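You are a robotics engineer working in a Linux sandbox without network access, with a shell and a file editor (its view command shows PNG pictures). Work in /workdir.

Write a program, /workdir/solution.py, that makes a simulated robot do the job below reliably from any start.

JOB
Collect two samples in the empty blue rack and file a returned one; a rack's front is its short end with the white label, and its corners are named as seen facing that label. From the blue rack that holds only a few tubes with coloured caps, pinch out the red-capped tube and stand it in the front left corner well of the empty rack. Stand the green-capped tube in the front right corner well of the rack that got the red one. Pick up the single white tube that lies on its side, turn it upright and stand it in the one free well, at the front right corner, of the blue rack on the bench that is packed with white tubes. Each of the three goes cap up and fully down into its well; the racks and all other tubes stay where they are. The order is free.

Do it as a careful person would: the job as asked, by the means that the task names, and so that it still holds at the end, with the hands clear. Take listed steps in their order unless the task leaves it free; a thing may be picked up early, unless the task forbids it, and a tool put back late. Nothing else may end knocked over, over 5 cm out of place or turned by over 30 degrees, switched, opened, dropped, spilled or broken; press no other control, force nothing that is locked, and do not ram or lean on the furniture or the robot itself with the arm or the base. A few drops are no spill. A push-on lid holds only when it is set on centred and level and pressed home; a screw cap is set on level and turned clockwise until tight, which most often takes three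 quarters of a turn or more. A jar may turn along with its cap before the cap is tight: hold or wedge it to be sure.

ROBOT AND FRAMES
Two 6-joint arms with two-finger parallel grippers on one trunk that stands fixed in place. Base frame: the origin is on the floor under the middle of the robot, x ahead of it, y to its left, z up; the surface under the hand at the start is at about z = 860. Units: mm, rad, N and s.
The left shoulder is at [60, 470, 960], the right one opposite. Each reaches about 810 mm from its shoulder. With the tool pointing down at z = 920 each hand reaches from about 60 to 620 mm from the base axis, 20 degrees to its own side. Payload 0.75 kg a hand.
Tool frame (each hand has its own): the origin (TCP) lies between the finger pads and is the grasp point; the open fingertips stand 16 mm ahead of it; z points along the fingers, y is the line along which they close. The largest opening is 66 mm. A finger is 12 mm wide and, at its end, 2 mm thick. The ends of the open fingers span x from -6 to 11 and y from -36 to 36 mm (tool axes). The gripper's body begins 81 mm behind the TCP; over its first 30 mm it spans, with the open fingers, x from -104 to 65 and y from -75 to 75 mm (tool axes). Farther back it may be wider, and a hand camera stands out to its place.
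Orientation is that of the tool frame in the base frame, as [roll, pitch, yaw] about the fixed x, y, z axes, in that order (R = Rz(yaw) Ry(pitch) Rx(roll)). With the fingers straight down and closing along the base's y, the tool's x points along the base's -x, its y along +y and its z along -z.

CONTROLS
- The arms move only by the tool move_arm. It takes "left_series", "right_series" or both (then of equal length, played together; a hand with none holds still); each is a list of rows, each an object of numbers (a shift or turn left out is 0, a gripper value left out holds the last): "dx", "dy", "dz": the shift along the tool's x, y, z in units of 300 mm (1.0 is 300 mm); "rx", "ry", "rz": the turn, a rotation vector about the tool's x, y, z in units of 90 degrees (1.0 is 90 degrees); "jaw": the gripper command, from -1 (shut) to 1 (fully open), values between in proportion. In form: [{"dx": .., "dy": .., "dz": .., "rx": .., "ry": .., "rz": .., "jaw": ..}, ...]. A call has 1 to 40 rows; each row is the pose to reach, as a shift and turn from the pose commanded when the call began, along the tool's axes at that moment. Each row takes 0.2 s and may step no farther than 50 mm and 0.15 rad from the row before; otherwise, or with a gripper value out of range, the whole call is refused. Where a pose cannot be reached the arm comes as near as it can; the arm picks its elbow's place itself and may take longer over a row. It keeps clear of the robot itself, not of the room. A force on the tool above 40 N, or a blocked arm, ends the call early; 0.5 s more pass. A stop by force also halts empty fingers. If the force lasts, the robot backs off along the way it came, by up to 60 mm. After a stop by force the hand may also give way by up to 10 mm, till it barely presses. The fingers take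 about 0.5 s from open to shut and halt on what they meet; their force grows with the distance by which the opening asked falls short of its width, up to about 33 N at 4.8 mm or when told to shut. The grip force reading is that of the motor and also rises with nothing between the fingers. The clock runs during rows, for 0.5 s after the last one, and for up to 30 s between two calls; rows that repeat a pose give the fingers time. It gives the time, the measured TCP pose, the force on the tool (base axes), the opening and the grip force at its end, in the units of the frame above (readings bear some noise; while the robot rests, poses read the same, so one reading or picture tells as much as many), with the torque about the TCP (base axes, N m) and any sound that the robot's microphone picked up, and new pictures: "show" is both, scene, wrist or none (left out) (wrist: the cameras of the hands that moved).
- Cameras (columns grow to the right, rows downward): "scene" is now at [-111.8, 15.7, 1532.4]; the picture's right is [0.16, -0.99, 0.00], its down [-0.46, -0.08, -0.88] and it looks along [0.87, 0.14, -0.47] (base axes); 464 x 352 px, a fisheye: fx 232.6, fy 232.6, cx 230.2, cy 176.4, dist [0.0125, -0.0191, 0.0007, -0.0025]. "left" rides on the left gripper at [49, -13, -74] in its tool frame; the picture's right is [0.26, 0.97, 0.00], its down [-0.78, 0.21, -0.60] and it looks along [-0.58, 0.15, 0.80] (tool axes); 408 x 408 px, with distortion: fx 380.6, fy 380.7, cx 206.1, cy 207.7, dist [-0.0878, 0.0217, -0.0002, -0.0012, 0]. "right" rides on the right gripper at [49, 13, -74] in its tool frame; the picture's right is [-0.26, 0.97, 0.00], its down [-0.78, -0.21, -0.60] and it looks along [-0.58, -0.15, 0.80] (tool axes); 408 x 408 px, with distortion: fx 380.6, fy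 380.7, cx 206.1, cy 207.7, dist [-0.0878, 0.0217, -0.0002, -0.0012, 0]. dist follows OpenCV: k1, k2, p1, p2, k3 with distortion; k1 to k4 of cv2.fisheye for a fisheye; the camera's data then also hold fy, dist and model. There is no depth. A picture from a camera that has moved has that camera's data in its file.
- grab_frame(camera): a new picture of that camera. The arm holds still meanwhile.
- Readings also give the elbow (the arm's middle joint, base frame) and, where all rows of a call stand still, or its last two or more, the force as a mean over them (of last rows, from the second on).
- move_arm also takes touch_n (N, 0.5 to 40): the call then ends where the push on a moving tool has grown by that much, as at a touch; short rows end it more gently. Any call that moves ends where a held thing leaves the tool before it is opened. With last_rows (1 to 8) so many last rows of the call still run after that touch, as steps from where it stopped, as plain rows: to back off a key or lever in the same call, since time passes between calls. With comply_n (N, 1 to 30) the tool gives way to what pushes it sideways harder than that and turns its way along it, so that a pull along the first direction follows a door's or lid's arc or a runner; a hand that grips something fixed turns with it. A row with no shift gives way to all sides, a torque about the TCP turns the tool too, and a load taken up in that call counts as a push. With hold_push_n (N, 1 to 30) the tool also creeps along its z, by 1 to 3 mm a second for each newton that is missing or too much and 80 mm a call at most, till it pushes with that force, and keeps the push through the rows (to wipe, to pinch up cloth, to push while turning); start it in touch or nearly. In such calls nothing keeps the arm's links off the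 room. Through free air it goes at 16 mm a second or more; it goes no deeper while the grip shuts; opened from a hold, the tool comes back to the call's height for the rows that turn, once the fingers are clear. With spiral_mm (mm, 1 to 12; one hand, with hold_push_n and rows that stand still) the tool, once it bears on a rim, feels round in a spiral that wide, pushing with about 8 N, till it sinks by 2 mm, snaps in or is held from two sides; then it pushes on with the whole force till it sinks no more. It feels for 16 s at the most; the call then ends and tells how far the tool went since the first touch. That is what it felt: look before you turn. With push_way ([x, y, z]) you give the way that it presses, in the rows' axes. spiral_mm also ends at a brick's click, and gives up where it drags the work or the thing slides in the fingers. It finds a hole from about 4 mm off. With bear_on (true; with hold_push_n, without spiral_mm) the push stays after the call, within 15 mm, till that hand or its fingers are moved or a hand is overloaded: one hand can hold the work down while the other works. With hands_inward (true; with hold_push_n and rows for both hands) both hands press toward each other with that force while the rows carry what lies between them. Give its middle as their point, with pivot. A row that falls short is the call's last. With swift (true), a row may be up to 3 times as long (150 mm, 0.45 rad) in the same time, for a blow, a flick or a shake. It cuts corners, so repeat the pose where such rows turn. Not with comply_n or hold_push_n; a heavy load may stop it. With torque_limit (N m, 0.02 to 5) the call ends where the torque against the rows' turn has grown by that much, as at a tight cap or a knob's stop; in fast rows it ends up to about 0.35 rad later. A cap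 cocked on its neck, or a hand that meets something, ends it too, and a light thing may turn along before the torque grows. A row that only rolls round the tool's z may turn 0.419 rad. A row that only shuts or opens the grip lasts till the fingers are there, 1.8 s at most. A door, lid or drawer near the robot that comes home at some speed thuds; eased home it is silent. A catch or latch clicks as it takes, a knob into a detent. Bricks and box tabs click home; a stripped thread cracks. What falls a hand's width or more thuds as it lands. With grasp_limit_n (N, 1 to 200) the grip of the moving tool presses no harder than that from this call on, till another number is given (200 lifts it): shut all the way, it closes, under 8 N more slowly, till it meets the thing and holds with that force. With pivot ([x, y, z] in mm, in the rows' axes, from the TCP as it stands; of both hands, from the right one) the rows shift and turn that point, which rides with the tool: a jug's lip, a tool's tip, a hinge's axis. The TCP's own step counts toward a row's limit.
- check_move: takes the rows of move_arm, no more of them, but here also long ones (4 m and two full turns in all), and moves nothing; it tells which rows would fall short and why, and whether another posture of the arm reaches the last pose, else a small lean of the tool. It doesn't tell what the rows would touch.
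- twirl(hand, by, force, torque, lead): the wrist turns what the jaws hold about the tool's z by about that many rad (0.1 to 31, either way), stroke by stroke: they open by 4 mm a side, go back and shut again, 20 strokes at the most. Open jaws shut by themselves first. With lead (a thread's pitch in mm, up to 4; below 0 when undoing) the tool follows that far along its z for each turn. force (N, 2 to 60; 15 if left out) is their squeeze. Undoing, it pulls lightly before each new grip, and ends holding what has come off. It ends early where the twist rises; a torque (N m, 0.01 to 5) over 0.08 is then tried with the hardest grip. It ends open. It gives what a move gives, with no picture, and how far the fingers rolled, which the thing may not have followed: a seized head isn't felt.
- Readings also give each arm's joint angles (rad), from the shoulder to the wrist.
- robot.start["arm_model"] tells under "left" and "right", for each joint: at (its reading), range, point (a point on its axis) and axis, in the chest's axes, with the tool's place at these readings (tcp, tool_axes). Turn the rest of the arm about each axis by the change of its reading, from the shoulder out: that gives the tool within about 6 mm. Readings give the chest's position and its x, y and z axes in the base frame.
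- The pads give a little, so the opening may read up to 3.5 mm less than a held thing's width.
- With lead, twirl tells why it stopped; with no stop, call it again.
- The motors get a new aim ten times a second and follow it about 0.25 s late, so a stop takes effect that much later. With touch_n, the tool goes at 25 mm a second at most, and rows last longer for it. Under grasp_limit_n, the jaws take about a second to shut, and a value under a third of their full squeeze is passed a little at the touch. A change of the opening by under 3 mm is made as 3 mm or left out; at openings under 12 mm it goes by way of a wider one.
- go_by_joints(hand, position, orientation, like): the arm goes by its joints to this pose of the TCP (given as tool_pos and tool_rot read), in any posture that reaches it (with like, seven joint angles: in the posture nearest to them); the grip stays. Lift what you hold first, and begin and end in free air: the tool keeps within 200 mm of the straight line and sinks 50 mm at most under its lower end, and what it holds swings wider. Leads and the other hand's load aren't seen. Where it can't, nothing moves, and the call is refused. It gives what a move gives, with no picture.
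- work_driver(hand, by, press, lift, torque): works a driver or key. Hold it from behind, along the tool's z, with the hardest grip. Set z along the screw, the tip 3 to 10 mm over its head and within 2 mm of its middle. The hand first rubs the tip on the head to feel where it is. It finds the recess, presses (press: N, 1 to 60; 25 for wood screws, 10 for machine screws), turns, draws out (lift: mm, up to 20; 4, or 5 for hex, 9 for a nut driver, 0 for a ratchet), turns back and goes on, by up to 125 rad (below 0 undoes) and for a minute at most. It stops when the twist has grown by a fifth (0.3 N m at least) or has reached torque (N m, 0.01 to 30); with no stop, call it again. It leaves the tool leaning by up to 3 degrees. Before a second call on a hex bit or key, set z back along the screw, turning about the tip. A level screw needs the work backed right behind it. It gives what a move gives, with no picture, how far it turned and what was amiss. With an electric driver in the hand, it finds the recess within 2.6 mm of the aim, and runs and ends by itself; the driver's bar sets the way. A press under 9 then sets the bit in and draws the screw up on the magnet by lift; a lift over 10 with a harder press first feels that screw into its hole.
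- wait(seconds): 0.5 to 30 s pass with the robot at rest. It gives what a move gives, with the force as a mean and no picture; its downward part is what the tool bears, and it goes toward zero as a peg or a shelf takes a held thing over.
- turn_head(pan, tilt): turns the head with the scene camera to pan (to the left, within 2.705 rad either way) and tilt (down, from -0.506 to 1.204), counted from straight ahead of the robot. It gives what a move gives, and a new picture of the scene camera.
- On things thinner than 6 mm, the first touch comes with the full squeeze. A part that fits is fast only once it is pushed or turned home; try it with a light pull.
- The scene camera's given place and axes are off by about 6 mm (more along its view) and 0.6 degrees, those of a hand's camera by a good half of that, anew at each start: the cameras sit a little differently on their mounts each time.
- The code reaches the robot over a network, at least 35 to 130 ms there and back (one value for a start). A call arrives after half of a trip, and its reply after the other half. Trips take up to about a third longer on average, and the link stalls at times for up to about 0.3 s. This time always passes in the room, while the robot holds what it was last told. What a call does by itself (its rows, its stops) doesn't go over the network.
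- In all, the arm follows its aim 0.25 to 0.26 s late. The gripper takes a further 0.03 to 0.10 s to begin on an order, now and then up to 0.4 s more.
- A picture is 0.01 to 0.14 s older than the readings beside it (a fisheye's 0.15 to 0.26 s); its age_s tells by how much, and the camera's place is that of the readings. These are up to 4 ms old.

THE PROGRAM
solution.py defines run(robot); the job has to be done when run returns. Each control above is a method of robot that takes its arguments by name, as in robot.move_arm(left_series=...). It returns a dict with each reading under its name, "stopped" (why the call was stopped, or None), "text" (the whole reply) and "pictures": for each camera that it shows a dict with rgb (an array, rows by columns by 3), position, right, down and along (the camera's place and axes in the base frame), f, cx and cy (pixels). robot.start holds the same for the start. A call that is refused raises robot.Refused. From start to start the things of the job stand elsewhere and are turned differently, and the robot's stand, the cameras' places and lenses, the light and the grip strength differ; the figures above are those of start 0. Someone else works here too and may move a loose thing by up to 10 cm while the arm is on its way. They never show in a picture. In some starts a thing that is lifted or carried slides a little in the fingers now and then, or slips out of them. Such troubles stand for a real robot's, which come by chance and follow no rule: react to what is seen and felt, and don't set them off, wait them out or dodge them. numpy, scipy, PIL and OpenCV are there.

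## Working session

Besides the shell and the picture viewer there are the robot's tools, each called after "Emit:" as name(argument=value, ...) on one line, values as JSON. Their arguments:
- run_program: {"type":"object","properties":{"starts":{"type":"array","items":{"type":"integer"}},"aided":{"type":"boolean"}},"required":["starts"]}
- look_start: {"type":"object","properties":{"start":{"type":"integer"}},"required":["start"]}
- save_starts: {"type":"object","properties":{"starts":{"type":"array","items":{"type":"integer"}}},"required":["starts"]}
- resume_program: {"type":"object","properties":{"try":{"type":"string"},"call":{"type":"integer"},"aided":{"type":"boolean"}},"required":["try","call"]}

Start 0 reads:
time_s: 0.0
left_tool_pos: [311.7, 168.1, 1075.7]
left_tool_rot: [3.133, -0.007, 3.14]
left_wrist_force: [-0.1, -0.1, -0.1]
left_wrist_torque: [0.01, 0.01, -0.01]
left_width: 66.1
left_gripper_force: 0.0
left_joint angles: [0.876, 0.126, 0.0, 1.361, 0.002, 1.667, 0.874]
left_elbow: [122.1, 395.7, 1250.0]
right_tool_pos: [332.0, -123.5, 1050.7]
right_tool_rot: [-3.131, -0.005, 3.142]
right_wrist_force: [0.5, 0.3, 0.5]
right_wrist_torque: [0.03, 0.02, 0.02]
right_width: 66.1
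right_gripper_force: 0.0
right_joint angles: [0.906, 0.291, 0.0, 1.211, -0.002, 1.649, 0.906]
right_elbow: [148.1, -356.8, 1230.0]
chest position: [-0.1, -0.0, 960.0]
chest axes: [[1.0, 0.0, 0.0], [0.0, 1.0, 0.0], [0.0, 0.0, 1.0]]
head pan, tilt: [0.162, 0.485]
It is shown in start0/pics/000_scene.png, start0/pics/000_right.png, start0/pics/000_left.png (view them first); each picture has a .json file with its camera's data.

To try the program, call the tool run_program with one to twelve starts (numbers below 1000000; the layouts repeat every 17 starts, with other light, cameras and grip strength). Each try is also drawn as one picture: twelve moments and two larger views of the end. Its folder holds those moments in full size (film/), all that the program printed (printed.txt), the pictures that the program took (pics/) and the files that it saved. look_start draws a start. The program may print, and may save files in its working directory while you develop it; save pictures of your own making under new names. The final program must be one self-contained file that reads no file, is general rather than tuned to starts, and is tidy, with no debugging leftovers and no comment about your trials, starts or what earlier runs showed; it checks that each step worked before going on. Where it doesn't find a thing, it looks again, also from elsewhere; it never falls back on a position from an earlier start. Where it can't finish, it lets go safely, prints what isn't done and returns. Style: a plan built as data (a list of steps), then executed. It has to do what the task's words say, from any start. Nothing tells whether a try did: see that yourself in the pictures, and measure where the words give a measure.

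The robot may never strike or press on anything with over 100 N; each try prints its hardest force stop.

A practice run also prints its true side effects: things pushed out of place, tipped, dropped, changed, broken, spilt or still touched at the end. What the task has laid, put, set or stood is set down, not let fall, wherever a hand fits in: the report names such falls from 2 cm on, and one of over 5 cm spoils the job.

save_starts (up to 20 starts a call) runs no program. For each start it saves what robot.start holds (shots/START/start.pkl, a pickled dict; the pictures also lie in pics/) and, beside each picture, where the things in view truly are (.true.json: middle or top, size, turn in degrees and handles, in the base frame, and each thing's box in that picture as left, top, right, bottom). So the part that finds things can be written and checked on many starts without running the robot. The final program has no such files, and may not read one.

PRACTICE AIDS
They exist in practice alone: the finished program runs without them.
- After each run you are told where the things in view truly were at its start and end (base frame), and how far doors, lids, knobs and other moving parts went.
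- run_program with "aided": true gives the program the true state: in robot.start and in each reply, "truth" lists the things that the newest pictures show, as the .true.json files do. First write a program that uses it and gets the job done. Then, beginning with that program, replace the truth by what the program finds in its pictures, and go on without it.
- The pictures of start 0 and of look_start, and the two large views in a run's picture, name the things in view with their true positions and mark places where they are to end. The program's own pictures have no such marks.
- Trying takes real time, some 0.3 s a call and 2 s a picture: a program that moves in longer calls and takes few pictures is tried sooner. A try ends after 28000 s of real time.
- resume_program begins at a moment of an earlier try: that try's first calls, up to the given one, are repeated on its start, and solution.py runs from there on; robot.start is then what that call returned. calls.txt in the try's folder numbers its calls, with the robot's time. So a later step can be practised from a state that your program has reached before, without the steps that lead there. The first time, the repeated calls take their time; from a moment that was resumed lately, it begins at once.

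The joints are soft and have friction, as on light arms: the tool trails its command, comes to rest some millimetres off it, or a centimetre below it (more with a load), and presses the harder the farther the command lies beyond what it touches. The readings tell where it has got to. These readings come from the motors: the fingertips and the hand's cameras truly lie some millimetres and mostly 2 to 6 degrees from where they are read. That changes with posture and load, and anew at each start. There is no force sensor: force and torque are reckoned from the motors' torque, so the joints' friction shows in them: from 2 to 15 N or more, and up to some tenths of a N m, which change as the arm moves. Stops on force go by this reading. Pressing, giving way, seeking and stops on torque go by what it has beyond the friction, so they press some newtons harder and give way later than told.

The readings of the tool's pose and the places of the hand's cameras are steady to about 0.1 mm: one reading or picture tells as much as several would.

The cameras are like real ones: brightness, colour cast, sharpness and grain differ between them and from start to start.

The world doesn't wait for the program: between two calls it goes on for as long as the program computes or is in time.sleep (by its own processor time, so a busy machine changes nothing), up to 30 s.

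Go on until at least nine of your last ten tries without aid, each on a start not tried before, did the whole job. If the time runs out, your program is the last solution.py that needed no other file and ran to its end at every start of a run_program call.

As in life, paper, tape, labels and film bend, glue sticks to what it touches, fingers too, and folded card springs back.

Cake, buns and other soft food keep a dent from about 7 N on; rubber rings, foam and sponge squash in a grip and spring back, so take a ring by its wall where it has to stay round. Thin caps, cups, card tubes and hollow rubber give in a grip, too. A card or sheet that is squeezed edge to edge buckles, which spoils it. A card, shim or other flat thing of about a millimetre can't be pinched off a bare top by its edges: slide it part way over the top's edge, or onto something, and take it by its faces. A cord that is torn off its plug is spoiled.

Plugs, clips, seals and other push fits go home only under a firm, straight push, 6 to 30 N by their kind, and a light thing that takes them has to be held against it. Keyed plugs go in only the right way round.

```bash
cd /workdir; ls -laR . | head -50; cat start0/pics/*.json; nproc; free -g; python3 -V
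```

```text
.:
total 16
drwxr-xr-x  4 agent agent 4096 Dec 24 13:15 .
drwxr-xr-x 22 root  root  4096 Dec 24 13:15 ..
drwxr-xr-x  2 agent agent 4096 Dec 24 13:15 pics
drwxr-xr-x  3 agent agent 4096 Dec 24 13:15 start0

./pics:
total 8
drwxr-xr-x 2 agent agent 4096 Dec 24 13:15 .
drwxr-xr-x 4 agent agent 4096 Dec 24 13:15 ..

./start0:
total 12
drwxr-xr-x 3 agent agent 4096 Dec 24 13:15 .
drwxr-xr-x 4 agent agent 4096 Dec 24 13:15 ..
drwxr-xr-x 2 agent agent 4096 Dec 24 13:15 pics

./start0/pics:
total 820
drwxr-xr-x 2 agent agent   4096 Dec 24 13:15 .
drwxr-xr-x 3 agent agent   4096 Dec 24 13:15 ..
-rw-r--r-- 1 agent agent    271 Jan  1  1970 000_left.json
-rw-r--r-- 1 agent agent 248930 Jan  1  1970 000_left.png
-rw-r--r-- 1 agent agent    278 Jan  1  1970 000_right.json
-rw-r--r-- 1 agent agent 253783 Jan  1  1970 000_right.png
-rw-r--r-- 1 agent agent    271 Jan  1  1970 000_scene.json
-rw-r--r-- 1 agent agent 313739 Jan  1  1970 000_scene.png
{"position": [264.6, 155.6, 1148.9], "right": [-0.253, 0.9674, 0.009], "down": [0.7802, 0.1986, 0.5932], "along": [0.572, 0.157, -0.805], "f": 380.6, "cx": 206.1, "cy": 207.7, "fy": 380.7, "dist": [-0.0878, 0.0217, -0.0002, -0.0012, 0], "model": "radial", "age_s": 0.039}{"position": [285.0, -109.9, 1125.0], "right": [0.2577, 0.9662, -0.0117], "down": [0.7778, -0.2003, 0.5958], "along": [0.5733, -0.1626, -0.803], "f": 380.6, "cx": 206.1, "cy": 207.7, "fy": 380.7, "dist": [-0.0878, 0.0217, -0.0002, -0.0012, 0], "model": "radial", "age_s": 0.026}{"position": [-111.8, 15.7, 1532.4], "right": [0.1624, -0.9867, 0.0], "down": [-0.46, -0.0757, -0.8847], "along": [0.8729, 0.1436, -0.4662], "f": 232.6, "cx": 230.2, "cy": 176.4, "fy": 232.6, "dist": [0.0125, -0.0191, 0.0007, -0.0025], "model": "fisheye", "age_s": 0.223}2
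               total        used        free      shared  buff/cache   available
Mem:               3           0           3           0           0           3
Swap:              0           0           0
Python 3.13.15
```

View /workdir/start0/pics/000_scene.png

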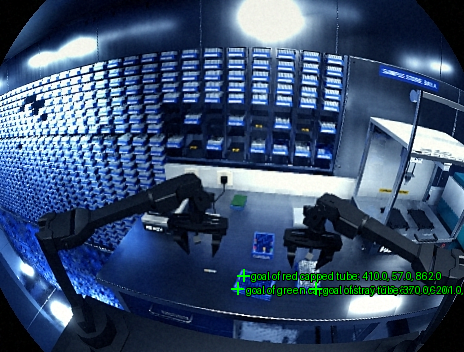

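View /workdir/start0/pics/000_right.png

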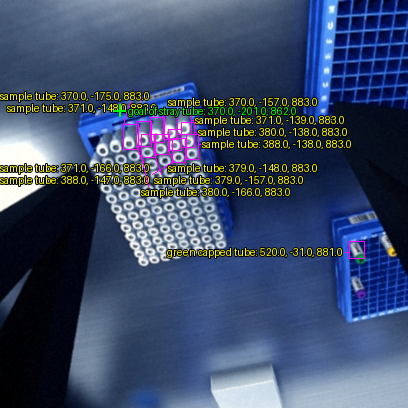

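View /workdir/start0/pics/000_left.png

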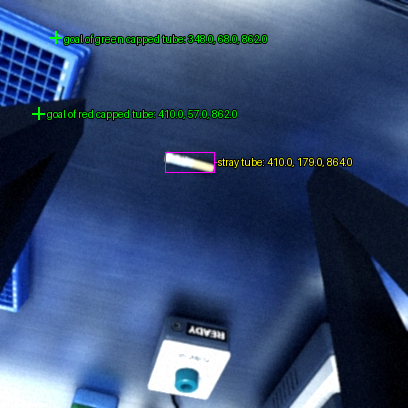

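Emit:
save_starts(starts=[0,1,2,3,4,5,6,7,8,9,10,11,12,13,14,15,16])

```text
shots/0: start.pkl, pics/000_scene.true.json, pics/000_right.true.json, pics/000_left.true.json
shots/1: start.pkl, pics/000_scene.true.json, pics/000_right.true.json, pics/000_left.true.json
shots/2: start.pkl, pics/000_scene.true.json, pics/000_right.true.json, pics/000_left.true.json
shots/3: start.pkl, pics/000_scene.true.json, pics/000_right.true.json, pics/000_left.true.json
shots/4: start.pkl, pics/000_scene.true.json, pics/000_right.true.json, pics/000_left.true.json
shots/5: start.pkl, pics/000_scene.true.json, pics/000_right.true.json, pics/000_left.true.json
shots/6: start.pkl, pics/000_scene.true.json, pics/000_right.true.json, pics/000_left.true.json
shots/7: start.pkl, pics/000_scene.true.json, pics/000_right.true.json, pics/000_left.true.json
shots/8: start.pkl, pics/000_scene.true.json, pics/000_right.true.json, pics/000_left.true.json
shots/9: start.pkl, pics/000_scene.true.json, pics/000_right.true.json, pics/000_left.true.json
shots/10: start.pkl, pics/000_scene.true.json, pics/000_right.true.json, pics/000_left.true.json
shots/11: start.pkl, pics/000_scene.true.json, pics/000_right.true.json, pics/000_left.true.json
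shots/12: start.pkl, pics/000_scene.true.json, pics/000_right.true.json, pics/000_left.true.json
shots/13: start.pkl, pics/000_scene.true.json, pics/000_right.true.json, pics/000_left.true.json
shots/14: start.pkl, pics/000_scene.true.json, pics/000_right.true.json, pics/000_left.true.json
shots/15: start.pkl, pics/000_scene.true.json, pics/000_right.true.json, pics/000_left.true.json
shots/16: start.pkl, pics/000_scene.true.json, pics/000_right.true.json, pics/000_left.true.json
```

Emit:
look_start(start=1)

```text
time_s: 0.0
left_tool_pos: [320.2, 152.4, 1051.6]
left_tool_rot: [3.133, -0.007, 3.141]
left_wrist_force: [0.1, -0.3, 0.7]
left_wrist_torque: [0.01, -0.02, -0.01]
left_width: 66.1
left_gripper_force: 0.0
left_joint angles: [0.885, 0.183, 0.0, 1.365, 0.0, 1.606, 0.883]
left_elbow: [132.0, 383.0, 1244.0]
right_tool_pos: [315.9, -159.6, 1052.2]
right_tool_rot: [-3.137, -0.007, 3.141]
right_wrist_force: [0.4, -0.5, -0.3]
right_wrist_torque: [0.01, 0.01, 0.0]
right_width: 66.1
right_gripper_force: 0.1
right_joint angles: [0.881, 0.152, 0.0, 1.405, 0.002, 1.595, 0.88]
right_elbow: [126.0, -390.1, 1248.0]
chest position: [0.1, 0.1, 960.0]
chest axes: [[1.0, 0.0, 0.0], [0.0, 1.0, 0.0], [0.0, 0.0, 1.0]]
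head pan, tilt: [0.314, 1.201]
pictures: runs/002_start1/pics/000_scene.png, runs/002_start1/pics/000_right.png, runs/002_start1/pics/000_left.png
```

```bash
cd /workdir; ls -R shots/0 runs; python3 -c "
import pickle,json
s=pickle.load(open('shots/0/start.pkl','rb'))
for k,v in s.items():
    if k=='pictures':
        for c,p in v.items(): print(c,{a:(b if a!='rgb' else b.shape) for a,b in p.items()})
    else: print(k,repr(v))
"; for c in scene right left; do echo $c; cat shots/0/pics/000_$c.true.json; echo; done; pip list 2>/dev/null
```

```text
runs:
002_start1

runs/002_start1:
pics

runs/002_start1/pics:
000_left.json
000_left.png
000_right.json
000_right.png
000_scene.json
000_scene.png

shots/0:
pics
start.pkl

shots/0/pics:
000_left.json
000_left.png
000_left.true.json
000_right.json
000_right.png
000_right.true.json
000_scene.json
000_scene.png
000_scene.true.json
stopped None
text 'time_s: 0.0\nleft_tool_pos: [311.7, 168.1, 1075.7]\nleft_tool_rot: [3.133, -0.007, 3.14]\nleft_wrist_force: [-0.1, -0.1, -0.1]\nleft_wrist_torque: [0.01, 0.01, -0.01]\nleft_width: 66.1\nleft_gripper_force: 0.0\nleft_joint angles: [0.876, 0.126, 0.0, 1.361, 0.002, 1.667, 0.874]\nleft_elbow: [122.1, 395.7, 1250.0]\nright_tool_pos: [332.0, -123.5, 1050.7]\nright_tool_rot: [-3.131, -0.005, 3.142]\nright_wrist_force: [0.5, 0.3, 0.5]\nright_wrist_torque: [0.03, 0.02, 0.02]\nright_width: 66.1\nright_gripper_force: 0.0\nright_joint angles: [0.906, 0.291, 0.0, 1.211, -0.002, 1.649, 0.906]\nright_elbow: [148.1, -356.8, 1230.0]\nchest position: [-0.1, -0.0, 960.0]\nchest axes: [[1.0, 0.0, 0.0], [0.0, 1.0, 0.0], [0.0, 0.0, 1.0]]\nhead pan, tilt: [0.162, 0.485]'
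time_s 0.0
left_tool_pos [311.7, 168.1, 1075.7]
left_tool_rot [3.133, -0.007, 3.14]
left_wrist_force [-0.1, -0.1, -0.1]
left_wrist_torque [0.01, 0.01, -0.01]
left_width 66.1
left_gripper_force 0.0
left_joint angles [0.876, 0.126, 0.0, 1.361, 0.002, 1.667, 0.874]
left_elbow [122.1, 395.7, 1250.0]
right_tool_pos [332.0, -123.5, 1050.7]
right_tool_rot [-3.131, -0.005, 3.142]
right_wrist_force [0.5, 0.3, 0.5]
right_wrist_torque [0.03, 0.02, 0.02]
right_width 66.1
right_gripper_force 0.0
right_joint angles [0.906, 0.291, 0.0, 1.211, -0.002, 1.649, 0.906]
right_elbow [148.1, -356.8, 1230.0]
chest position [-0.1, -0.0, 960.0]
chest axes [[1.0, 0.0, 0.0], [0.0, 1.0, 0.0], [0.0, 0.0, 1.0]]
head pan, tilt [0.162, 0.485]
scene {'position': array([-111.8,   15.7, 1532.4]), 'right': array([ 0.1624, -0.9867,  0.    ]), 'down': array([-0.46  , -0.0757, -0.8847]), 'along': array([ 0.8729,  0.1436, -0.4662]), 'f': 232.6, 'cx': 230.2, 'cy': 176.4, 'fy': 232.6, 'dist': array([ 0.0125, -0.0191,  0.0007, -0.0025]), 'model': 'fisheye', 'age_s': 0.223, 'rgb': (352, 464, 3)}
right {'position': array([ 285. , -109.9, 1125. ]), 'right': array([ 0.2577,  0.9662, -0.0117]), 'down': array([ 0.7778, -0.2003,  0.5958]), 'along': array([ 0.5733, -0.1626, -0.803 ]), 'f': 380.6, 'cx': 206.1, 'cy': 207.7, 'fy': 380.7, 'dist': array([-0.0878,  0.0217, -0.0002, -0.0012,  0.    ]), 'model': 'radial', 'age_s': 0.026, 'rgb': (408, 408, 3)}
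left {'position': array([ 264.6,  155.6, 1148.9]), 'right': array([-0.253 ,  0.9674,  0.009 ]), 'down': array([0.7802, 0.1986, 0.5932]), 'along': array([ 0.572,  0.157, -0.805]), 'f': 380.6, 'cx': 206.1, 'cy': 207.7, 'fy': 380.7, 'dist': array([-0.0878,  0.0217, -0.0002, -0.0012,  0.    ]), 'model': 'radial', 'age_s': 0.039, 'rgb': (408, 408, 3)}
arm_model {'left': {'at': [0.87546, 0.12479, 0.0, 1.36205, 0.00087, 1.66609, 0.87354], 'range': [[-3.05433, 3.05433], [-1.81514, 1.22173], [0.0, 0.0], [0.03491, 3.10669], [-3.05433, 3.05433], [-1.8326, 2.19911], [-3.05433, 3.05433]], 'point': [[60.0, 470.0, -48.0], [60.0, 470.0, 0.0], [60.0, 470.0, 0.0], [121.8, 395.9, 290.2], [249.5, 242.9, 307.0], [313.3, 166.4, 315.4], [312.5, 167.3, 210.7]], 'axis': [[0.0, 0.0, -1.0], [0.7678, 0.6407, 0.0], [0.0, 0.0, 0.0], [0.7678, 0.6407, 0.0], [-0.6384, 0.7651, -0.0839], [0.7679, 0.6406, -0.0009], [0.008, -0.0081, 0.9999]], 'slides': [False, False, False, False, False, False, False], 'tcp': [311.8, 168.0, 115.7], 'tool_axes': [[-1.0, 0.0011, 0.0072], [0.0011, 1.0, 0.0081], [-0.0072, 0.0081, -0.9999]]}, 'right': {'at': [0.90652, 0.2913, 0.0, 1.21213, -0.00209, 1.64934, 0.9053], 'range': [[-3.05433, 3.05433], [-1.81514, 1.22173], [0.0, 0.0], [0.03491, 3.10669], [-3.05433, 3.05433], [-1.8326, 2.19911], [-3.05433, 3.05433]], 'point': [[60.0, -470.0, -48.1], [60.0, -470.0, 0.0], [60.0, -470.0, 0.0], [148.3, -357.3, 270.3], [271.3, -200.1, 283.7], [332.8, -121.6, 290.5], [332.3, -122.6, 185.7]], 'axis': [[0.0, 0.0, 1.0], [-0.7873, 0.6165, 0.0], [0.0, 0.0, 0.0], [-0.7873, 0.6165, 0.0], [0.6151, 0.7856, 0.0674], [-0.7873, 0.6166, -0.0021], [-0.0052, -0.0101, -0.9999]], 'slides': [False, False, False, False, False, False, False], 'tcp': [331.9, -123.6, 90.7], 'tool_axes': [[-1.0, -0.0002, 0.0044],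 [-0.0002, 1.0, -0.0101], [-0.0044, -0.0101, -0.9999]]}}
scene
{"time_s": 0.0, "things": [{"name": "empty rack well a1", "top": [410.0, 57.0, 862.0], "size": [8.0, 8.0], "yaw": 170.0}, {"name": "green capped tube", "centre": [520.0, -31.0, 881.0], "size": [8.0, 8.0, 38.0], "yaw": -90.0, "tilt": 0, "foot_top_z": [862.0, 900.0]}, {"name": "empty rack well h1", "top": [348.0, 68.0, 862.0], "size": [8.0, 8.0], "yaw": 170.0}, {"name": "stray tube", "centre": [410.0, 179.0, 864.0], "size": [8.0, 8.0, 42.0], "yaw": -90.0, "tilt": 89, "foot_top_z": [859.0, 868.0]}, {"name": "full rack well h1", "top": [370.0, -201.0, 862.0], "size": [8.0, 8.0], "yaw": -90.0}, {"name": "sample tube", "centre": [371.0, -139.0, 883.0], "size": [8.0, 8.0, 42.0], "yaw": 135.0, "tilt": 0, "foot_top_z": [862.0, 904.0]}, {"name": "sample tube", "centre": [371.0, -148.0, 883.0], "size": [8.0, 8.0, 42.0], "yaw": 90.0, "tilt": 0, "foot_top_z": [862.0, 904.0]}, {"name": "sample tube", "centre": [380.0, -138.0, 883.0], "size": [8.0, 8.0, 42.0], "yaw": 180.0, "tilt": 0, "foot_top_z": [862.0, 904.0]}, {"name": "sample tube", "centre": [370.0, -157.0, 883.0], "size": [8.0, 8.0, 42.0], "yaw": 0.0, "tilt": 0, "foot_top_z": [862.0, 904.0]}, {"name": "sample tube", "centre": [379.0, -148.0, 883.0], "size": [8.0, 8.0, 42.0], "yaw": 45.0, "tilt": 0, "foot_top_z": [862.0, 904.0]}, {"name": "sample tube", "centre": [371.0, -166.0, 883.0], "size": [8.0, 8.0, 42.0], "yaw": 135.0, "tilt": 0, "foot_top_z": [862.0, 904.0]}, {"name": "sample tube", "centre": [388.0, -138.0, 883.0], "size": [8.0, 8.0, 42.0], "yaw": -90.0, "tilt": 0, "foot_top_z": [862.0, 904.0]}, {"name": "sample tube", "centre": [379.0, -157.0, 883.0], "size": [8.0, 8.0, 42.0], "yaw": 45.0, "tilt": 0, "foot_top_z": [862.0, 904.0]}, {"name": "sample tube", "centre":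 [388.0, -147.0, 883.0], "size": [8.0, 8.0, 42.0], "yaw": -45.0, "tilt": 0, "foot_top_z": [862.0, 904.0]}, {"name": "sample tube", "centre": [380.0, -166.0, 883.0], "size": [8.0, 8.0, 42.0], "yaw": 135.0, "tilt": 0, "foot_top_z": [862.0, 904.0]}, {"name": "sample tube", "centre": [370.0, -175.0, 883.0], "size": [8.0, 8.0, 42.0], "yaw": 0.0, "tilt": 0, "foot_top_z": [862.0, 904.0]}]}
right
{"time_s": 0.0, "things": [{"name": "empty rack well a1", "top": [410.0, 57.0, 862.0], "size": [8.0, 8.0], "yaw": 170.0}, {"name": "green capped tube", "centre": [520.0, -31.0, 881.0], "size": [8.0, 8.0, 38.0], "yaw": -90.0, "tilt": 0, "foot_top_z": [862.0, 900.0], "box": [349, 241, 364, 258]}, {"name": "empty rack well h1", "top": [348.0, 68.0, 862.0], "size": [8.0, 8.0], "yaw": 170.0}, {"name": "stray tube", "centre": [410.0, 179.0, 864.0], "size": [8.0, 8.0, 42.0], "yaw": -90.0, "tilt": 89, "foot_top_z": [859.0, 868.0]}, {"name": "full rack well h1", "top": [370.0, -201.0, 862.0], "size": [8.0, 8.0], "yaw": -90.0}, {"name": "sample tube", "centre": [371.0, -139.0, 883.0], "size": [8.0, 8.0, 42.0], "yaw": 135.0, "tilt": 0, "foot_top_z": [862.0, 904.0], "box": [177, 110, 191, 134]}, {"name": "sample tube", "centre": [371.0, -148.0, 883.0], "size": [8.0, 8.0, 42.0], "yaw": 90.0, "tilt": 0, "foot_top_z": [862.0, 904.0], "box": [163, 114, 177, 139]}, {"name": "sample tube", "centre": [380.0, -138.0, 883.0], "size": [8.0, 8.0, 42.0], "yaw": 180.0, "tilt": 0, "foot_top_z": [862.0, 904.0], "box": [181, 122, 194, 147]}, {"name": "sample tube", "centre": [370.0, -157.0, 883.0], "size": [8.0, 8.0, 42.0], "yaw": 0.0, "tilt": 0, "foot_top_z": [862.0, 904.0], "box": [150, 117, 164, 142]}, {"name": "sample tube", "centre": [379.0, -148.0, 883.0], "size": [8.0, 8.0, 42.0], "yaw": 45.0, "tilt": 0, "foot_top_z":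 [862.0, 904.0], "box": [168, 129, 181, 150]}, {"name": "sample tube", "centre": [371.0, -166.0, 883.0], "size": [8.0, 8.0, 42.0], "yaw": 135.0, "tilt": 0, "foot_top_z": [862.0, 904.0], "box": [136, 121, 151, 146]}, {"name": "sample tube", "centre": [388.0, -138.0, 883.0], "size": [8.0, 8.0, 42.0], "yaw": -90.0, "tilt": 0, "foot_top_z": [862.0, 904.0], "box": [186, 134, 198, 159]}, {"name": "sample tube", "centre": [379.0, -157.0, 883.0], "size": [8.0, 8.0, 42.0], "yaw": 45.0, "tilt": 0, "foot_top_z": [862.0, 904.0], "box": [154, 134, 169, 154]}, {"name": "sample tube", "centre": [388.0, -147.0, 883.0], "size": [8.0, 8.0, 42.0], "yaw": -45.0, "tilt": 0, "foot_top_z": [862.0, 904.0], "box": [172, 138, 185, 162]}, {"name": "sample tube", "centre": [380.0, -166.0, 883.0], "size": [8.0, 8.0, 42.0], "yaw": 135.0, "tilt": 0, "foot_top_z": [862.0, 904.0], "box": [141, 134, 155, 157]}, {"name": "sample tube", "centre": [370.0, -175.0, 883.0], "size": [8.0, 8.0, 42.0], "yaw": 0.0, "tilt": 0, "foot_top_z": [862.0, 904.0], "box": [123, 124, 138, 149]}]}
left
{"time_s": 0.0, "things": [{"name": "empty rack well a1", "top": [410.0, 57.0, 862.0], "size": [8.0, 8.0], "yaw": 170.0}, {"name": "green capped tube", "centre": [520.0, -31.0, 881.0], "size": [8.0, 8.0, 38.0], "yaw": -90.0, "tilt": 0, "foot_top_z": [862.0, 900.0]}, {"name": "empty rack well h1", "top": [348.0, 68.0, 862.0], "size": [8.0, 8.0], "yaw": 170.0}, {"name": "stray tube", "centre": [410.0, 179.0, 864.0], "size": [8.0, 8.0, 42.0], "yaw": -90.0, "tilt": 89, "foot_top_z": [859.0, 868.0], "box": [165, 152, 214, 172]}, {"name": "full rack well h1", "top": [370.0, -201.0, 862.0], "size": [8.0, 8.0], "yaw": -90.0}, {"name": "sample tube", "centre": [371.0, -139.0, 883.0], "size": [8.0, 8.0, 42.0], "yaw": 135.0, "tilt": 0, "foot_top_z":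 [862.0, 904.0]}, {"name": "sample tube", "centre": [371.0, -148.0, 883.0], "size": [8.0, 8.0, 42.0], "yaw": 90.0, "tilt": 0, "foot_top_z": [862.0, 904.0]}, {"name": "sample tube", "centre": [380.0, -138.0, 883.0], "size": [8.0, 8.0, 42.0], "yaw": 180.0, "tilt": 0, "foot_top_z": [862.0, 904.0]}, {"name": "sample tube", "centre": [370.0, -157.0, 883.0], "size": [8.0, 8.0, 42.0], "yaw": 0.0, "tilt": 0, "foot_top_z": [862.0, 904.0]}, {"name": "sample tube", "centre": [379.0, -148.0, 883.0], "size": [8.0, 8.0, 42.0], "yaw": 45.0, "tilt": 0, "foot_top_z": [862.0, 904.0]}, {"name": "sample tube", "centre": [371.0, -166.0, 883.0], "size": [8.0, 8.0, 42.0], "yaw": 135.0, "tilt": 0, "foot_top_z": [862.0, 904.0]}, {"name": "sample tube", "centre": [388.0, -138.0, 883.0], "size": [8.0, 8.0, 42.0], "yaw": -90.0, "tilt": 0, "foot_top_z": [862.0, 904.0]}, {"name": "sample tube", "centre": [379.0, -157.0, 883.0], "size": [8.0, 8.0, 42.0], "yaw": 45.0, "tilt": 0, "foot_top_z": [862.0, 904.0]}, {"name": "sample tube", "centre": [388.0, -147.0, 883.0], "size": [8.0, 8.0, 42.0], "yaw": -45.0, "tilt": 0, "foot_top_z": [862.0, 904.0]}, {"name": "sample tube", "centre": [380.0, -166.0, 883.0], "size": [8.0, 8.0, 42.0], "yaw": 135.0, "tilt": 0, "foot_top_z": [862.0, 904.0]}, {"name": "sample tube", "centre": [370.0, -175.0, 883.0], "size": [8.0, 8.0, 42.0], "yaw": 0.0, "tilt": 0, "foot_top_z": [862.0, 904.0]}]}
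```

View /workdir/runs/002_start1/pics/000_scene.png

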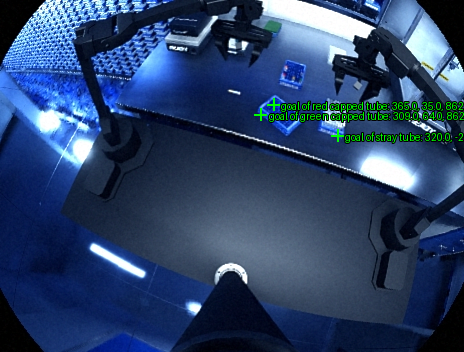

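```bash
cd /workdir; mkdir -p dev; cat > dev/survey.py <<'E'
import json,pickle,numpy as np,cv2
for s in range(17):
    th={}
    for c in ('scene','left','right'):
        for t in json.load(open(f'shots/{s}/pics/000_{c}.true.json'))['things']:
            if t['name']=='sample tube': continue
            th[t['name']]=(t.get('centre',t.get('top')),t['yaw'],t.get('tilt'))
    print(s)
    for k,v in th.items(): print('   ',k,v)
for k in range(3):
    rows=[]
    for s in range(k*6,min(17,k*6+6)):
        st=pickle.load(open(f'shots/{s}/start.pkl','rb'))
        p=st['pictures']
        sc=np.zeros((408,464,3),np.uint8); sc[:352]=p['scene']['rgb']
        rows.append(np.hstack([sc,p['left']['rgb'][::-1,::-1],p['right']['rgb'][::-1,::-1]]))
    for j in range(0,len(rows),3):
        cv2.imwrite(f'dev/m{k}_{j//3}.png',np.vstack(rows[j:j+3])[:,:,::-1])
E
python3 dev/survey.py
```

```text
0
    empty rack well a1 ([410.0, 57.0, 862.0], 170.0, None)
    green capped tube ([520.0, -31.0, 881.0], -90.0, 0)
    empty rack well h1 ([348.0, 68.0, 862.0], 170.0, None)
    stray tube ([410.0, 179.0, 864.0], -90.0, 89)
    full rack well h1 ([370.0, -201.0, 862.0], -90.0, None)
1
    empty rack well a1 ([365.0, 35.0, 862.0], 153.0, None)
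    empty rack well h1 ([309.0, 64.0, 862.0], 153.0, None)
    stray tube ([360.0, 179.0, 864.0], -90.0, 89)
    full rack well h1 ([320.0, -201.0, 862.0], -90.0, None)
2
    empty rack well a1 ([396.0, 6.0, 862.0], 113.0, None)
    green capped tube ([470.0, -31.0, 881.0], -90.0, 0)
    empty rack well h1 ([371.0, 63.0, 862.0], 113.0, None)
    stray tube ([360.0, 179.0, 864.0], -90.0, 89)
    full rack well h1 ([320.0, -201.0, 862.0], -90.0, None)
3
    red capped tube ([520.0, 32.0, 881.0], -90.0, 0)
    empty rack well a1 ([431.0, -47.0, 862.0], 72.0, None)
    green capped tube ([520.0, -31.0, 881.0], -90.0, 0)
    empty rack well h1 ([450.0, 13.0, 862.0], 72.0, None)
    stray tube ([410.0, 179.0, 864.0], -90.0, 89)
    full rack well h1 ([370.0, -201.0, 862.0], -90.0, None)
4
    red capped tube ([470.0, -19.0, 881.0], -90.0, 0)
    empty rack well a1 ([396.0, -63.0, 862.0], 114.0, None)
    empty rack well h1 ([371.0, -5.0, 862.0], 114.0, None)
    stray tube ([360.0, 129.0, 864.0], -90.0, 89)
    full rack well h1 ([320.0, -252.0, 862.0], -90.0, None)
5
    red capped tube ([470.0, 32.0, 881.0], -90.0, 0)
    empty rack well a1 ([386.0, -2.0, 862.0], 100.0, None)
    green capped tube ([470.0, -31.0, 881.0], -90.0, 0)
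    empty rack well h1 ([375.0, 60.0, 862.0], 100.0, None)
    stray tube ([360.0, 179.0, 864.0], -90.0, 89)
    full rack well h1 ([320.0, -201.0, 862.0], -90.0, None)
6
    red capped tube ([470.0, 82.0, 881.0], -90.0, 0)
    empty rack well a1 ([390.0, 15.0, 862.0], 108.0, None)
    green capped tube ([470.0, 19.0, 881.0], -90.0, 0)
    empty rack well h1 ([371.0, 75.0, 862.0], 108.0, None)
    stray tube ([360.0, 229.0, 864.0], -90.0, 89)
    full rack well h1 ([320.0, -151.0, 862.0], -90.0, None)
7
    empty rack well a1 ([346.0, 68.0, 862.0], -156.0, None)
    empty rack well h1 ([288.0, 42.0, 862.0], -156.0, None)
    stray tube ([360.0, 179.0, 864.0], -90.0, 89)
    full rack well h1 ([320.0, -201.0, 862.0], -90.0, None)
8
    red capped tube ([520.0, 32.0, 881.0], -90.0, 0)
    empty rack well a1 ([386.0, 51.0, 862.0], -151.0, None)
    green capped tube ([520.0, -31.0, 881.0], -90.0, 0)
    empty rack well h1 ([331.0, 20.0, 862.0], -151.0, None)
    stray tube ([410.0, 179.0, 864.0], -90.0, 89)
    full rack well h1 ([370.0, -201.0, 862.0], -90.0, None)
    empty tube rack ([382.0, -8.0, 872.0], -151.0, 0)
    tube cap ([520.0, 32.0, 902.0], -90.0, 0)
9
    empty rack well a1 ([335.0, 66.0, 862.0], -77.0, None)
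    green capped tube ([520.0, 19.0, 881.0], -90.0, 0)
    empty rack well h1 ([349.0, 5.0, 862.0], -77.0, None)
    stray tube ([410.0, 229.0, 864.0], -90.0, 89)
    full rack well h1 ([370.0, -151.0, 862.0], -90.0, None)
10
    red capped tube ([470.0, 32.0, 881.0], -90.0, 0)
    empty rack well a1 ([336.0, -36.0, 862.0], 53.0, None)
    green capped tube ([470.0, -31.0, 881.0], -90.0, 0)
    empty rack well h1 ([374.0, 14.0, 862.0], 53.0, None)
    stray tube ([360.0, 179.0, 864.0], -90.0, 89)
    full rack well h1 ([320.0, -201.0, 862.0], -90.0, None)
    empty tube rack ([316.0, 19.0, 872.0], 53.0, 0)
11
    empty rack well a1 ([422.0, 10.0, 862.0], 68.0, None)
    empty rack well h1 ([446.0, 69.0, 862.0], 68.0, None)
    stray tube ([410.0, 229.0, 864.0], -90.0, 89)
    full rack well h1 ([370.0, -151.0, 862.0], -90.0, None)
12
    empty rack well a1 ([313.0, -92.0, 862.0], 34.0, None)
    empty rack well h1 ([365.0, -56.0, 862.0], 34.0, None)
    full rack well h1 ([320.0, -252.0, 862.0], -90.0, None)
13
    red capped tube ([470.0, -18.0, 881.0], -90.0, 0)
    empty rack well a1 ([265.0, -17.0, 862.0], -73.0, None)
    green capped tube ([470.0, -81.0, 881.0], -90.0, 0)
    empty rack well h1 ([284.0, -78.0, 862.0], -73.0, None)
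    stray tube ([360.0, 129.0, 864.0], -90.0, 89)
    full rack well h1 ([320.0, -251.0, 862.0], -90.0, None)
    empty tube rack ([322.0, -33.0, 872.0], -73.0, 0)
14
    empty rack well a1 ([415.0, 66.0, 862.0], -165.0, None)
    green capped tube ([520.0, -31.0, 881.0], -90.0, 0)
    empty rack well h1 ([355.0, 49.0, 862.0], -165.0, None)
    stray tube ([410.0, 179.0, 864.0], -90.0, 89)
    full rack well h1 ([370.0, -201.0, 862.0], -90.0, None)
15
    empty rack well a1 ([444.0, -27.0, 862.0], 97.0, None)
    green capped tube ([520.0, -31.0, 881.0], -90.0, 0)
    empty rack well h1 ([436.0, 35.0, 862.0], 97.0, None)
    stray tube ([410.0, 179.0, 864.0], -90.0, 89)
    full rack well h1 ([370.0, -201.0, 862.0], -90.0, None)
16
    red capped tube ([471.0, 31.0, 881.0], -90.0, 0)
    empty rack well a1 ([386.0, -30.0, 862.0], 78.0, None)
    green capped tube ([470.0, -32.0, 881.0], -90.0, 0)
    empty rack well h1 ([399.0, 31.0, 862.0], 78.0, None)
    stray tube ([360.0, 179.0, 864.0], -90.0, 89)
    full rack well h1 ([320.0, -202.0, 862.0], -90.0, None)
```

View /workdir/dev/m0_0.png

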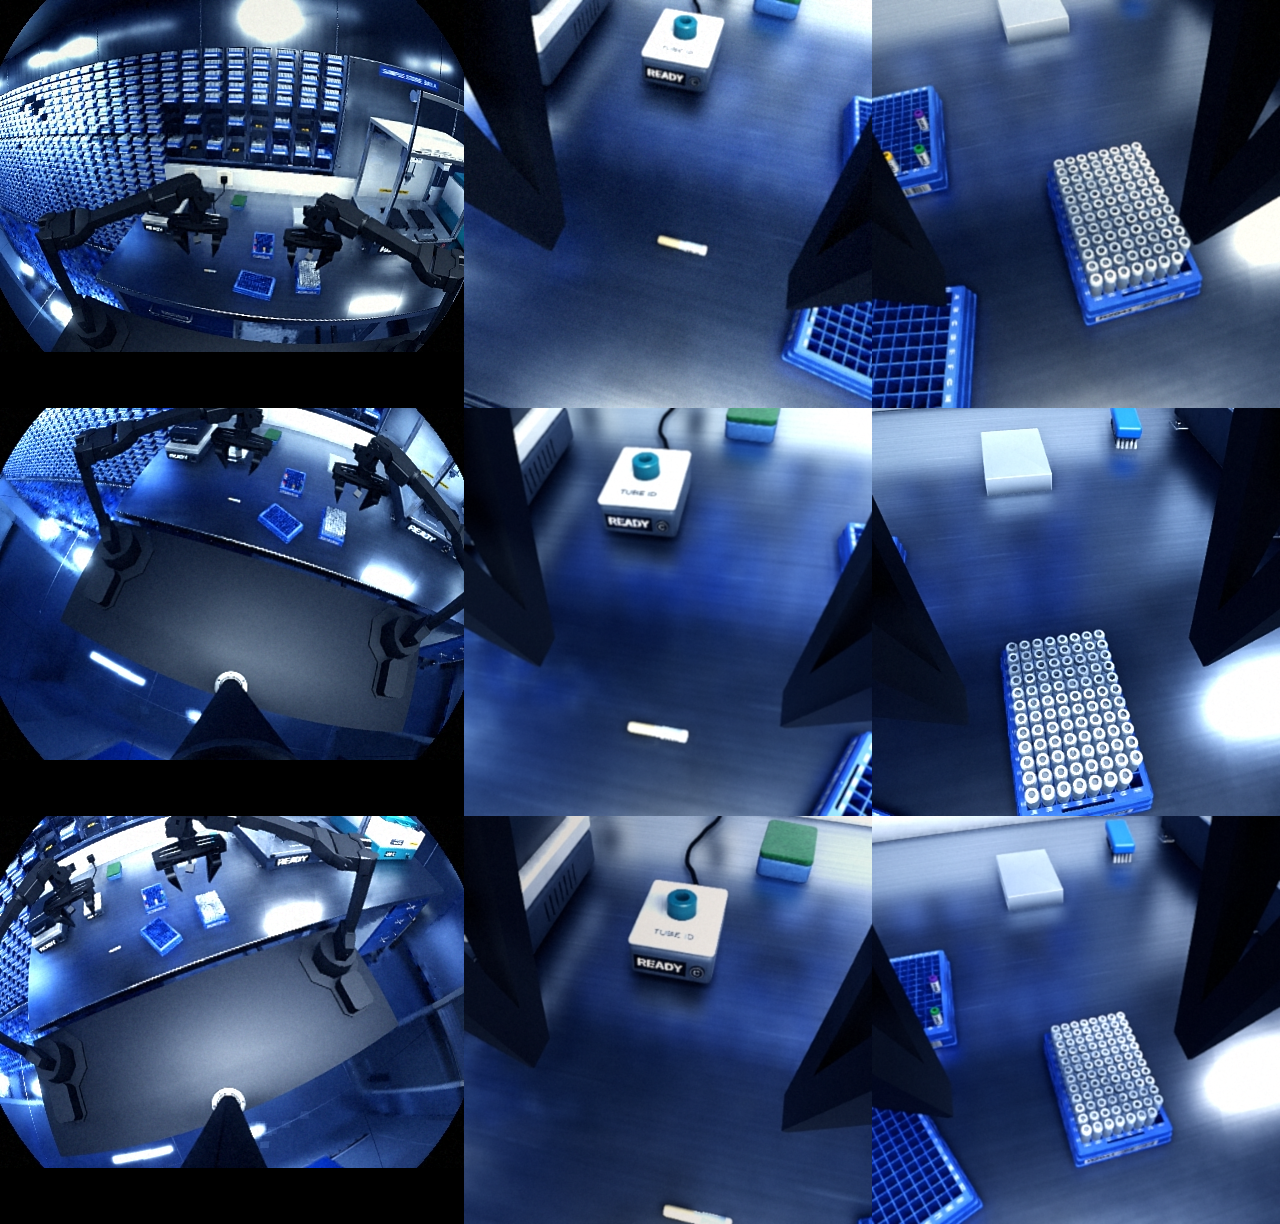

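```bash
cd /workdir; cat > dev/base.py <<'E'
import numpy as np, cv2, pickle, time
from scipy.spatial.transform import Rotation as Rot

def rpy(a): return Rot.from_euler('xyz', a).as_matrix()
def rv(v): return Rot.from_rotvec(v).as_matrix()
def torv(R): return Rot.from_matrix(R).as_rotvec()
DOWN = np.diag([-1., 1., -1.])
def Rz(a): return rv([0, 0, a])
def lean(az, th, flip=False):
    R = Rz(az) @ rv([0, -th, 0]) @ DOWN
    return R @ Rz(np.pi) if flip else R
LOG = []
class A:
    def __init__(s, robot, side):
        s.r = robot; s.side = side; s.last = robot.start
        s.p = np.array(robot.start[side + '_tool_pos'], float); s.R = rpy(robot.start[side + '_tool_rot'])
    def meas(s):
        return np.array(s.last[s.side + '_tool_pos'], float), rpy(s.last[s.side + '_tool_rot'])
    def go(s, p, R=None, jaw=None, step=30, show='none', hold=0, tag='', **kw):
        R = s.R if R is None else R
        p = np.array(p, float)
        d = s.R.T @ (p - s.p); w = torv(s.R.T @ R)
        n = int(max(1, np.ceil(np.linalg.norm(d) / step), np.ceil(np.linalg.norm(w) / 0.12)))
        rows = []
        for i in list(range(1, n + 1)) + [n] * hold:
            a = d * i / n / 300; b = w * i / n / (np.pi / 2)
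            row = dict(dx=a[0], dy=a[1], dz=a[2], rx=b[0], ry=b[1], rz=b[2])
            row = {k: float(v) for k, v in row.items()}
            if jaw is not None: row['jaw'] = jaw
            rows.append(row)
        if show != 'none': kw['show'] = show
        s.last = s.r.move_arm(**{s.side + '_series': rows}, **kw)
        s.p, s.R = p, R
        LOG.append(dict(tag=tag, side=s.side, cmd=(p.copy(), R.copy()), reply=s.last))
        mp, mR = s.meas()
        print(tag, s.side, 't', s.last['time_s'], 'cmd', p.round(1), 'err', (mp - p).round(1), np.degrees(torv(mR @ R.T)).round(2), 'F', s.last[s.side + '_wrist_force'], 'w', s.last[s.side + '_width'], s.last[s.side + '_gripper_force'], 'q', s.last[s.side + '_joint angles'], s.last['stopped'])
        return s.last
def truth(rep, name):
    for t in rep['truth']:
        if t['name'] == name: return t
def save():
    pickle.dump(LOG, open('log.pkl', 'wb'))
E
cat > dev/e1.py <<'E'
def run(robot):
    print(type(robot.start.get('truth')), str(robot.start.get('truth'))[:300])
    L = A(robot, 'left'); Rr = A(robot, 'right')
    Rr.go([330, -260, 1060], show='none')
    L.go([410, 179, 960], show='wrist', tag='stray100')
    L.go([410, 179, 905], show='wrist', tag='stray40', jaw=-0.3)
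    L.go([410, 179, 1000], jaw=1)
    L.go([385, 20, 1000], show='wrist', tag='empty high')
    L.go([390, 20, 940], show='wrist', tag='empty low')
    L.go([410, 57, 925], show='wrist', tag='empty a1', jaw=-1)
    az = np.arctan2(20 - 470, 520 - 60)
    L.go([480, 40, 1000], lean(az, np.radians(25)), show='wrist', tag='src high', jaw=1)
    L.go([520, 32, 945], lean(az, np.radians(25)), show='wrist', tag='src low', jaw=-0.3)
    L.go([480, 40, 1000], lean(0, np.radians(25)), show='wrist', tag='src high', jaw=1)
    L.go([520, 10, 945], lean(0, np.radians(30)), show='wrist', tag='src low', jaw=1)
    L.go([330, 220, 1060], DOWN)
    Rr.go([380, -190, 1000], show='wrist', tag='full high')
    Rr.go([370, -201, 940], show='wrist', tag='full low', jaw=-0.5)
    Rr.go([370, -201, 940], lean(np.radians(45), np.radians(25)), show='wrist', tag='full low', jaw=-0.5)
    p = Rr.p.copy()
    for ax in range(3):
        for k in [1, 2, 3, 4, 5, 6, 5, 4, 3, 2, 1, 0]:
            Rr.go(p + np.eye(3)[ax] * k, tag='step')
    print(Rr.last['text'])
    print(Rr.last.keys())
    save()
E
cat dev/base.py dev/e1.py > solution.py
```

```text
(no output)
```

Emit:
run_program(starts=[0], aided=true)

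```text
start 0: the program ran to its end; ended at 52 s after 51 calls; force stops 0; side effects: none; picture: runs/003_start0/film.png
truly, at the start (base frame, mm): empty rack well a1 top [410.0, 57.0, 862.0], turned 170.0 degrees; green capped tube middle [520.0, -31.0, 881.0], turned -90.0 degrees; empty rack well h1 top [348.0, 68.0, 862.0], turned 170.0 degrees; stray tube middle [410.0, 179.0, 864.0], turned -90.0 degrees; full rack well h1 top [370.0, -201.0, 862.0], turned -90.0 degrees; sample tube middle [371.0, -139.0, 883.0], turned 135.0 degrees; sample tube middle [371.0, -148.0, 883.0], turned 90.0 degrees; sample tube middle [380.0, -138.0, 883.0], turned 180.0 degrees; sample tube middle [370.0, -157.0, 883.0], turned 0.0 degrees; sample tube middle [379.0, -148.0, 883.0], turned 45.0 degrees; sample tube middle [371.0, -166.0, 883.0], turned 135.0 degrees; sample tube middle [388.0, -138.0, 883.0], turned -90.0 degrees; sample tube middle [379.0, -157.0, 883.0], turned 45.0 degrees; sample tube middle [388.0, -147.0, 883.0], turned -45.0 degrees; sample tube middle [380.0, -166.0, 883.0], turned 135.0 degrees; sample tube middle [370.0, -175.0, 883.0], turned 0.0 degrees
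truly, at the end (base frame, mm): red capped tube middle [520.0, 32.0, 881.0], turned -90.0 degrees; empty rack well a1 top [410.0, 57.0, 862.0], turned 170.0 degrees; green capped tube middle [520.0, -31.0, 881.0], turned -90.0 degrees; empty rack well h1 top [348.0, 68.0, 862.0], turned 170.0 degrees; full rack well h1 top [370.0, -201.0, 862.0], turned -90.0 degrees; sample tube middle [370.0, -193.0, 883.0], turned 0.0 degrees; sample tube middle [379.0, -201.0, 883.0], turned -45.0 degrees; sample tube middle [380.0, -192.0, 883.0], turned 180.0 degrees; sample tube middle [371.0, -183.0, 883.0], turned 180.0 degrees; sample tube middle [380.0, -184.0, 883.0], turned 135.0 degrees; sample tube middle [388.0, -201.0, 883.0], turned -90.0 degrees; sample tube middle [388.0, -192.0, 883.0], turned -45.0 degrees; sample tube middle [370.0, -175.0, 883.0], turned 0.0 degrees; sample tube middle [389.0, -183.0, 883.0], turned 180.0 degrees; sample tube middle [380.0, -175.0, 883.0], turned 135.0 degrees; sample tube middle [397.0, -202.0, 883.0], turned 0.0 degrees
0.1 q [0.696, 0.01, 0.0, 2.044, 0.065, 0.67, -0.127] None
step right t 46.9 cmd [ 370. -201.  946.] err [-1.7 -0.4 -8.3] [-0.46  0.95 -0.18] F [1.0, 1.1, -8.2] w 16.8 0.1 q [0.696, 0.009, 0.0, 2.044, 0.065, 0.674, -0.127] None
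step right t 47.7 cmd [ 370. -201.  945.] err [-1.6 -0.3 -7. ] [-0.46  0.95 -0.18] F [4.5, 3.4, -4.5] w 16.8 0.0 q [0.696, 0.009, 0.0, 2.044, 0.065, 0.674, -0.127] None
step right t 48.5 cmd [ 370. -201.  944.] err [-1.6 -0.2 -5.8] [-0.46  0.95 -0.18] F [4.3, 3.5, -4.6] w 16.8 0.0 q [0.696, 0.009, 0.0, 2.044, 0.065, 0.674, -0.127] None
step right t 49.2 cmd [ 370. -201.  943.] err [-1.5 -0.2 -4.7] [-0.45  0.87 -0.14] F [7.0, 6.8, -1.5] w 16.8 0.0 q [0.696, 0.009, 0.0, 2.044, 0.065, 0.672, -0.127] None
step right t 50.0 cmd [ 370. -201.  942.] err [-1.1  0.  -3.4] [-0.33  0.67 -0.17] F [5.7, 6.5, -0.6] w 16.8 0.1 q [0.696, 0.009, 0.0, 2.044, 0.065, 0.67, -0.129] None
step right t 50.8 cmd [ 370. -201.  941.] err [-0.2  0.6 -2. ] [-0.13  0.47 -0.17] F [5.8, 6.3, 1.1] w 16.8 0.1 q [0.696, 0.007, 0.0, 2.044, 0.065, 0.665, -0.129] None
step right t 51.5 cmd [ 370. -201.  940.] err [-0.2  0.6 -1. ] [-0.13  0.47 -0.17] F [5.6, 5.1, 1.9] w 16.8 0.1 q [0.696, 0.007, 0.0, 2.044, 0.065, 0.663, -0.129] None
time_s: 51.5
left_tool_pos: [331.5, 218.1, 1056.3]
left_tool_rot: [3.138, -0.004, 3.14]
left_wrist_force: [4.0, -3.3, 0.2]
left_wrist_torque: [0.02, -0.1, -0.01]
left_width: 65.5
left_gripper_force: 0.0
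left_joint angles: [0.747, 0.038, 0.0, 1.538, 0.0, 1.571, 0.745]
left_elbow: [111.9, 422.2, 1257.0]
right_tool_pos: [369.8, -200.4, 939.0]
right_tool_rot: [3.137, 0.429, -2.361]
right_wrist_force: [5.6, 5.1, 1.9]
right_wrist_torque: [-0.3, 0.3, 0.04]
right_width: 16.8
right_gripper_force: 0.1
right_joint angles: [0.696, 0.007, 0.0, 2.044, 0.065, 0.663, -0.129]
right_elbow: [107.0, -430.2, 1259.9]
right joints allow a turn about the tool's z of: [3.142, -2.793]
chest position: [-0.1, -0.0, 960.0]
chest axes: [[1.0, 0.0, 0.0], [0.0, 1.0, 0.0], [0.0, 0.0, 1.0]]
head pan, tilt: [0.162, 0.485]
dict_keys(['stopped', 'text', 'time_s', 'left_tool_pos', 'left_tool_rot', 'left_wrist_force', 'left_wrist_torque', 'left_width', 'left_gripper_force', 'left_joint angles', 'left_elbow', 'right_tool_pos', 'right_tool_rot', 'right_wrist_force', 'right_wrist_torque', 'right_width', 'right_gripper_force', 'right_joint angles', 'right_elbow', "right joints allow a turn about the tool's z of", 'chest position', 'chest axes', 'head pan, tilt', 'truth', 'pictures'])
```

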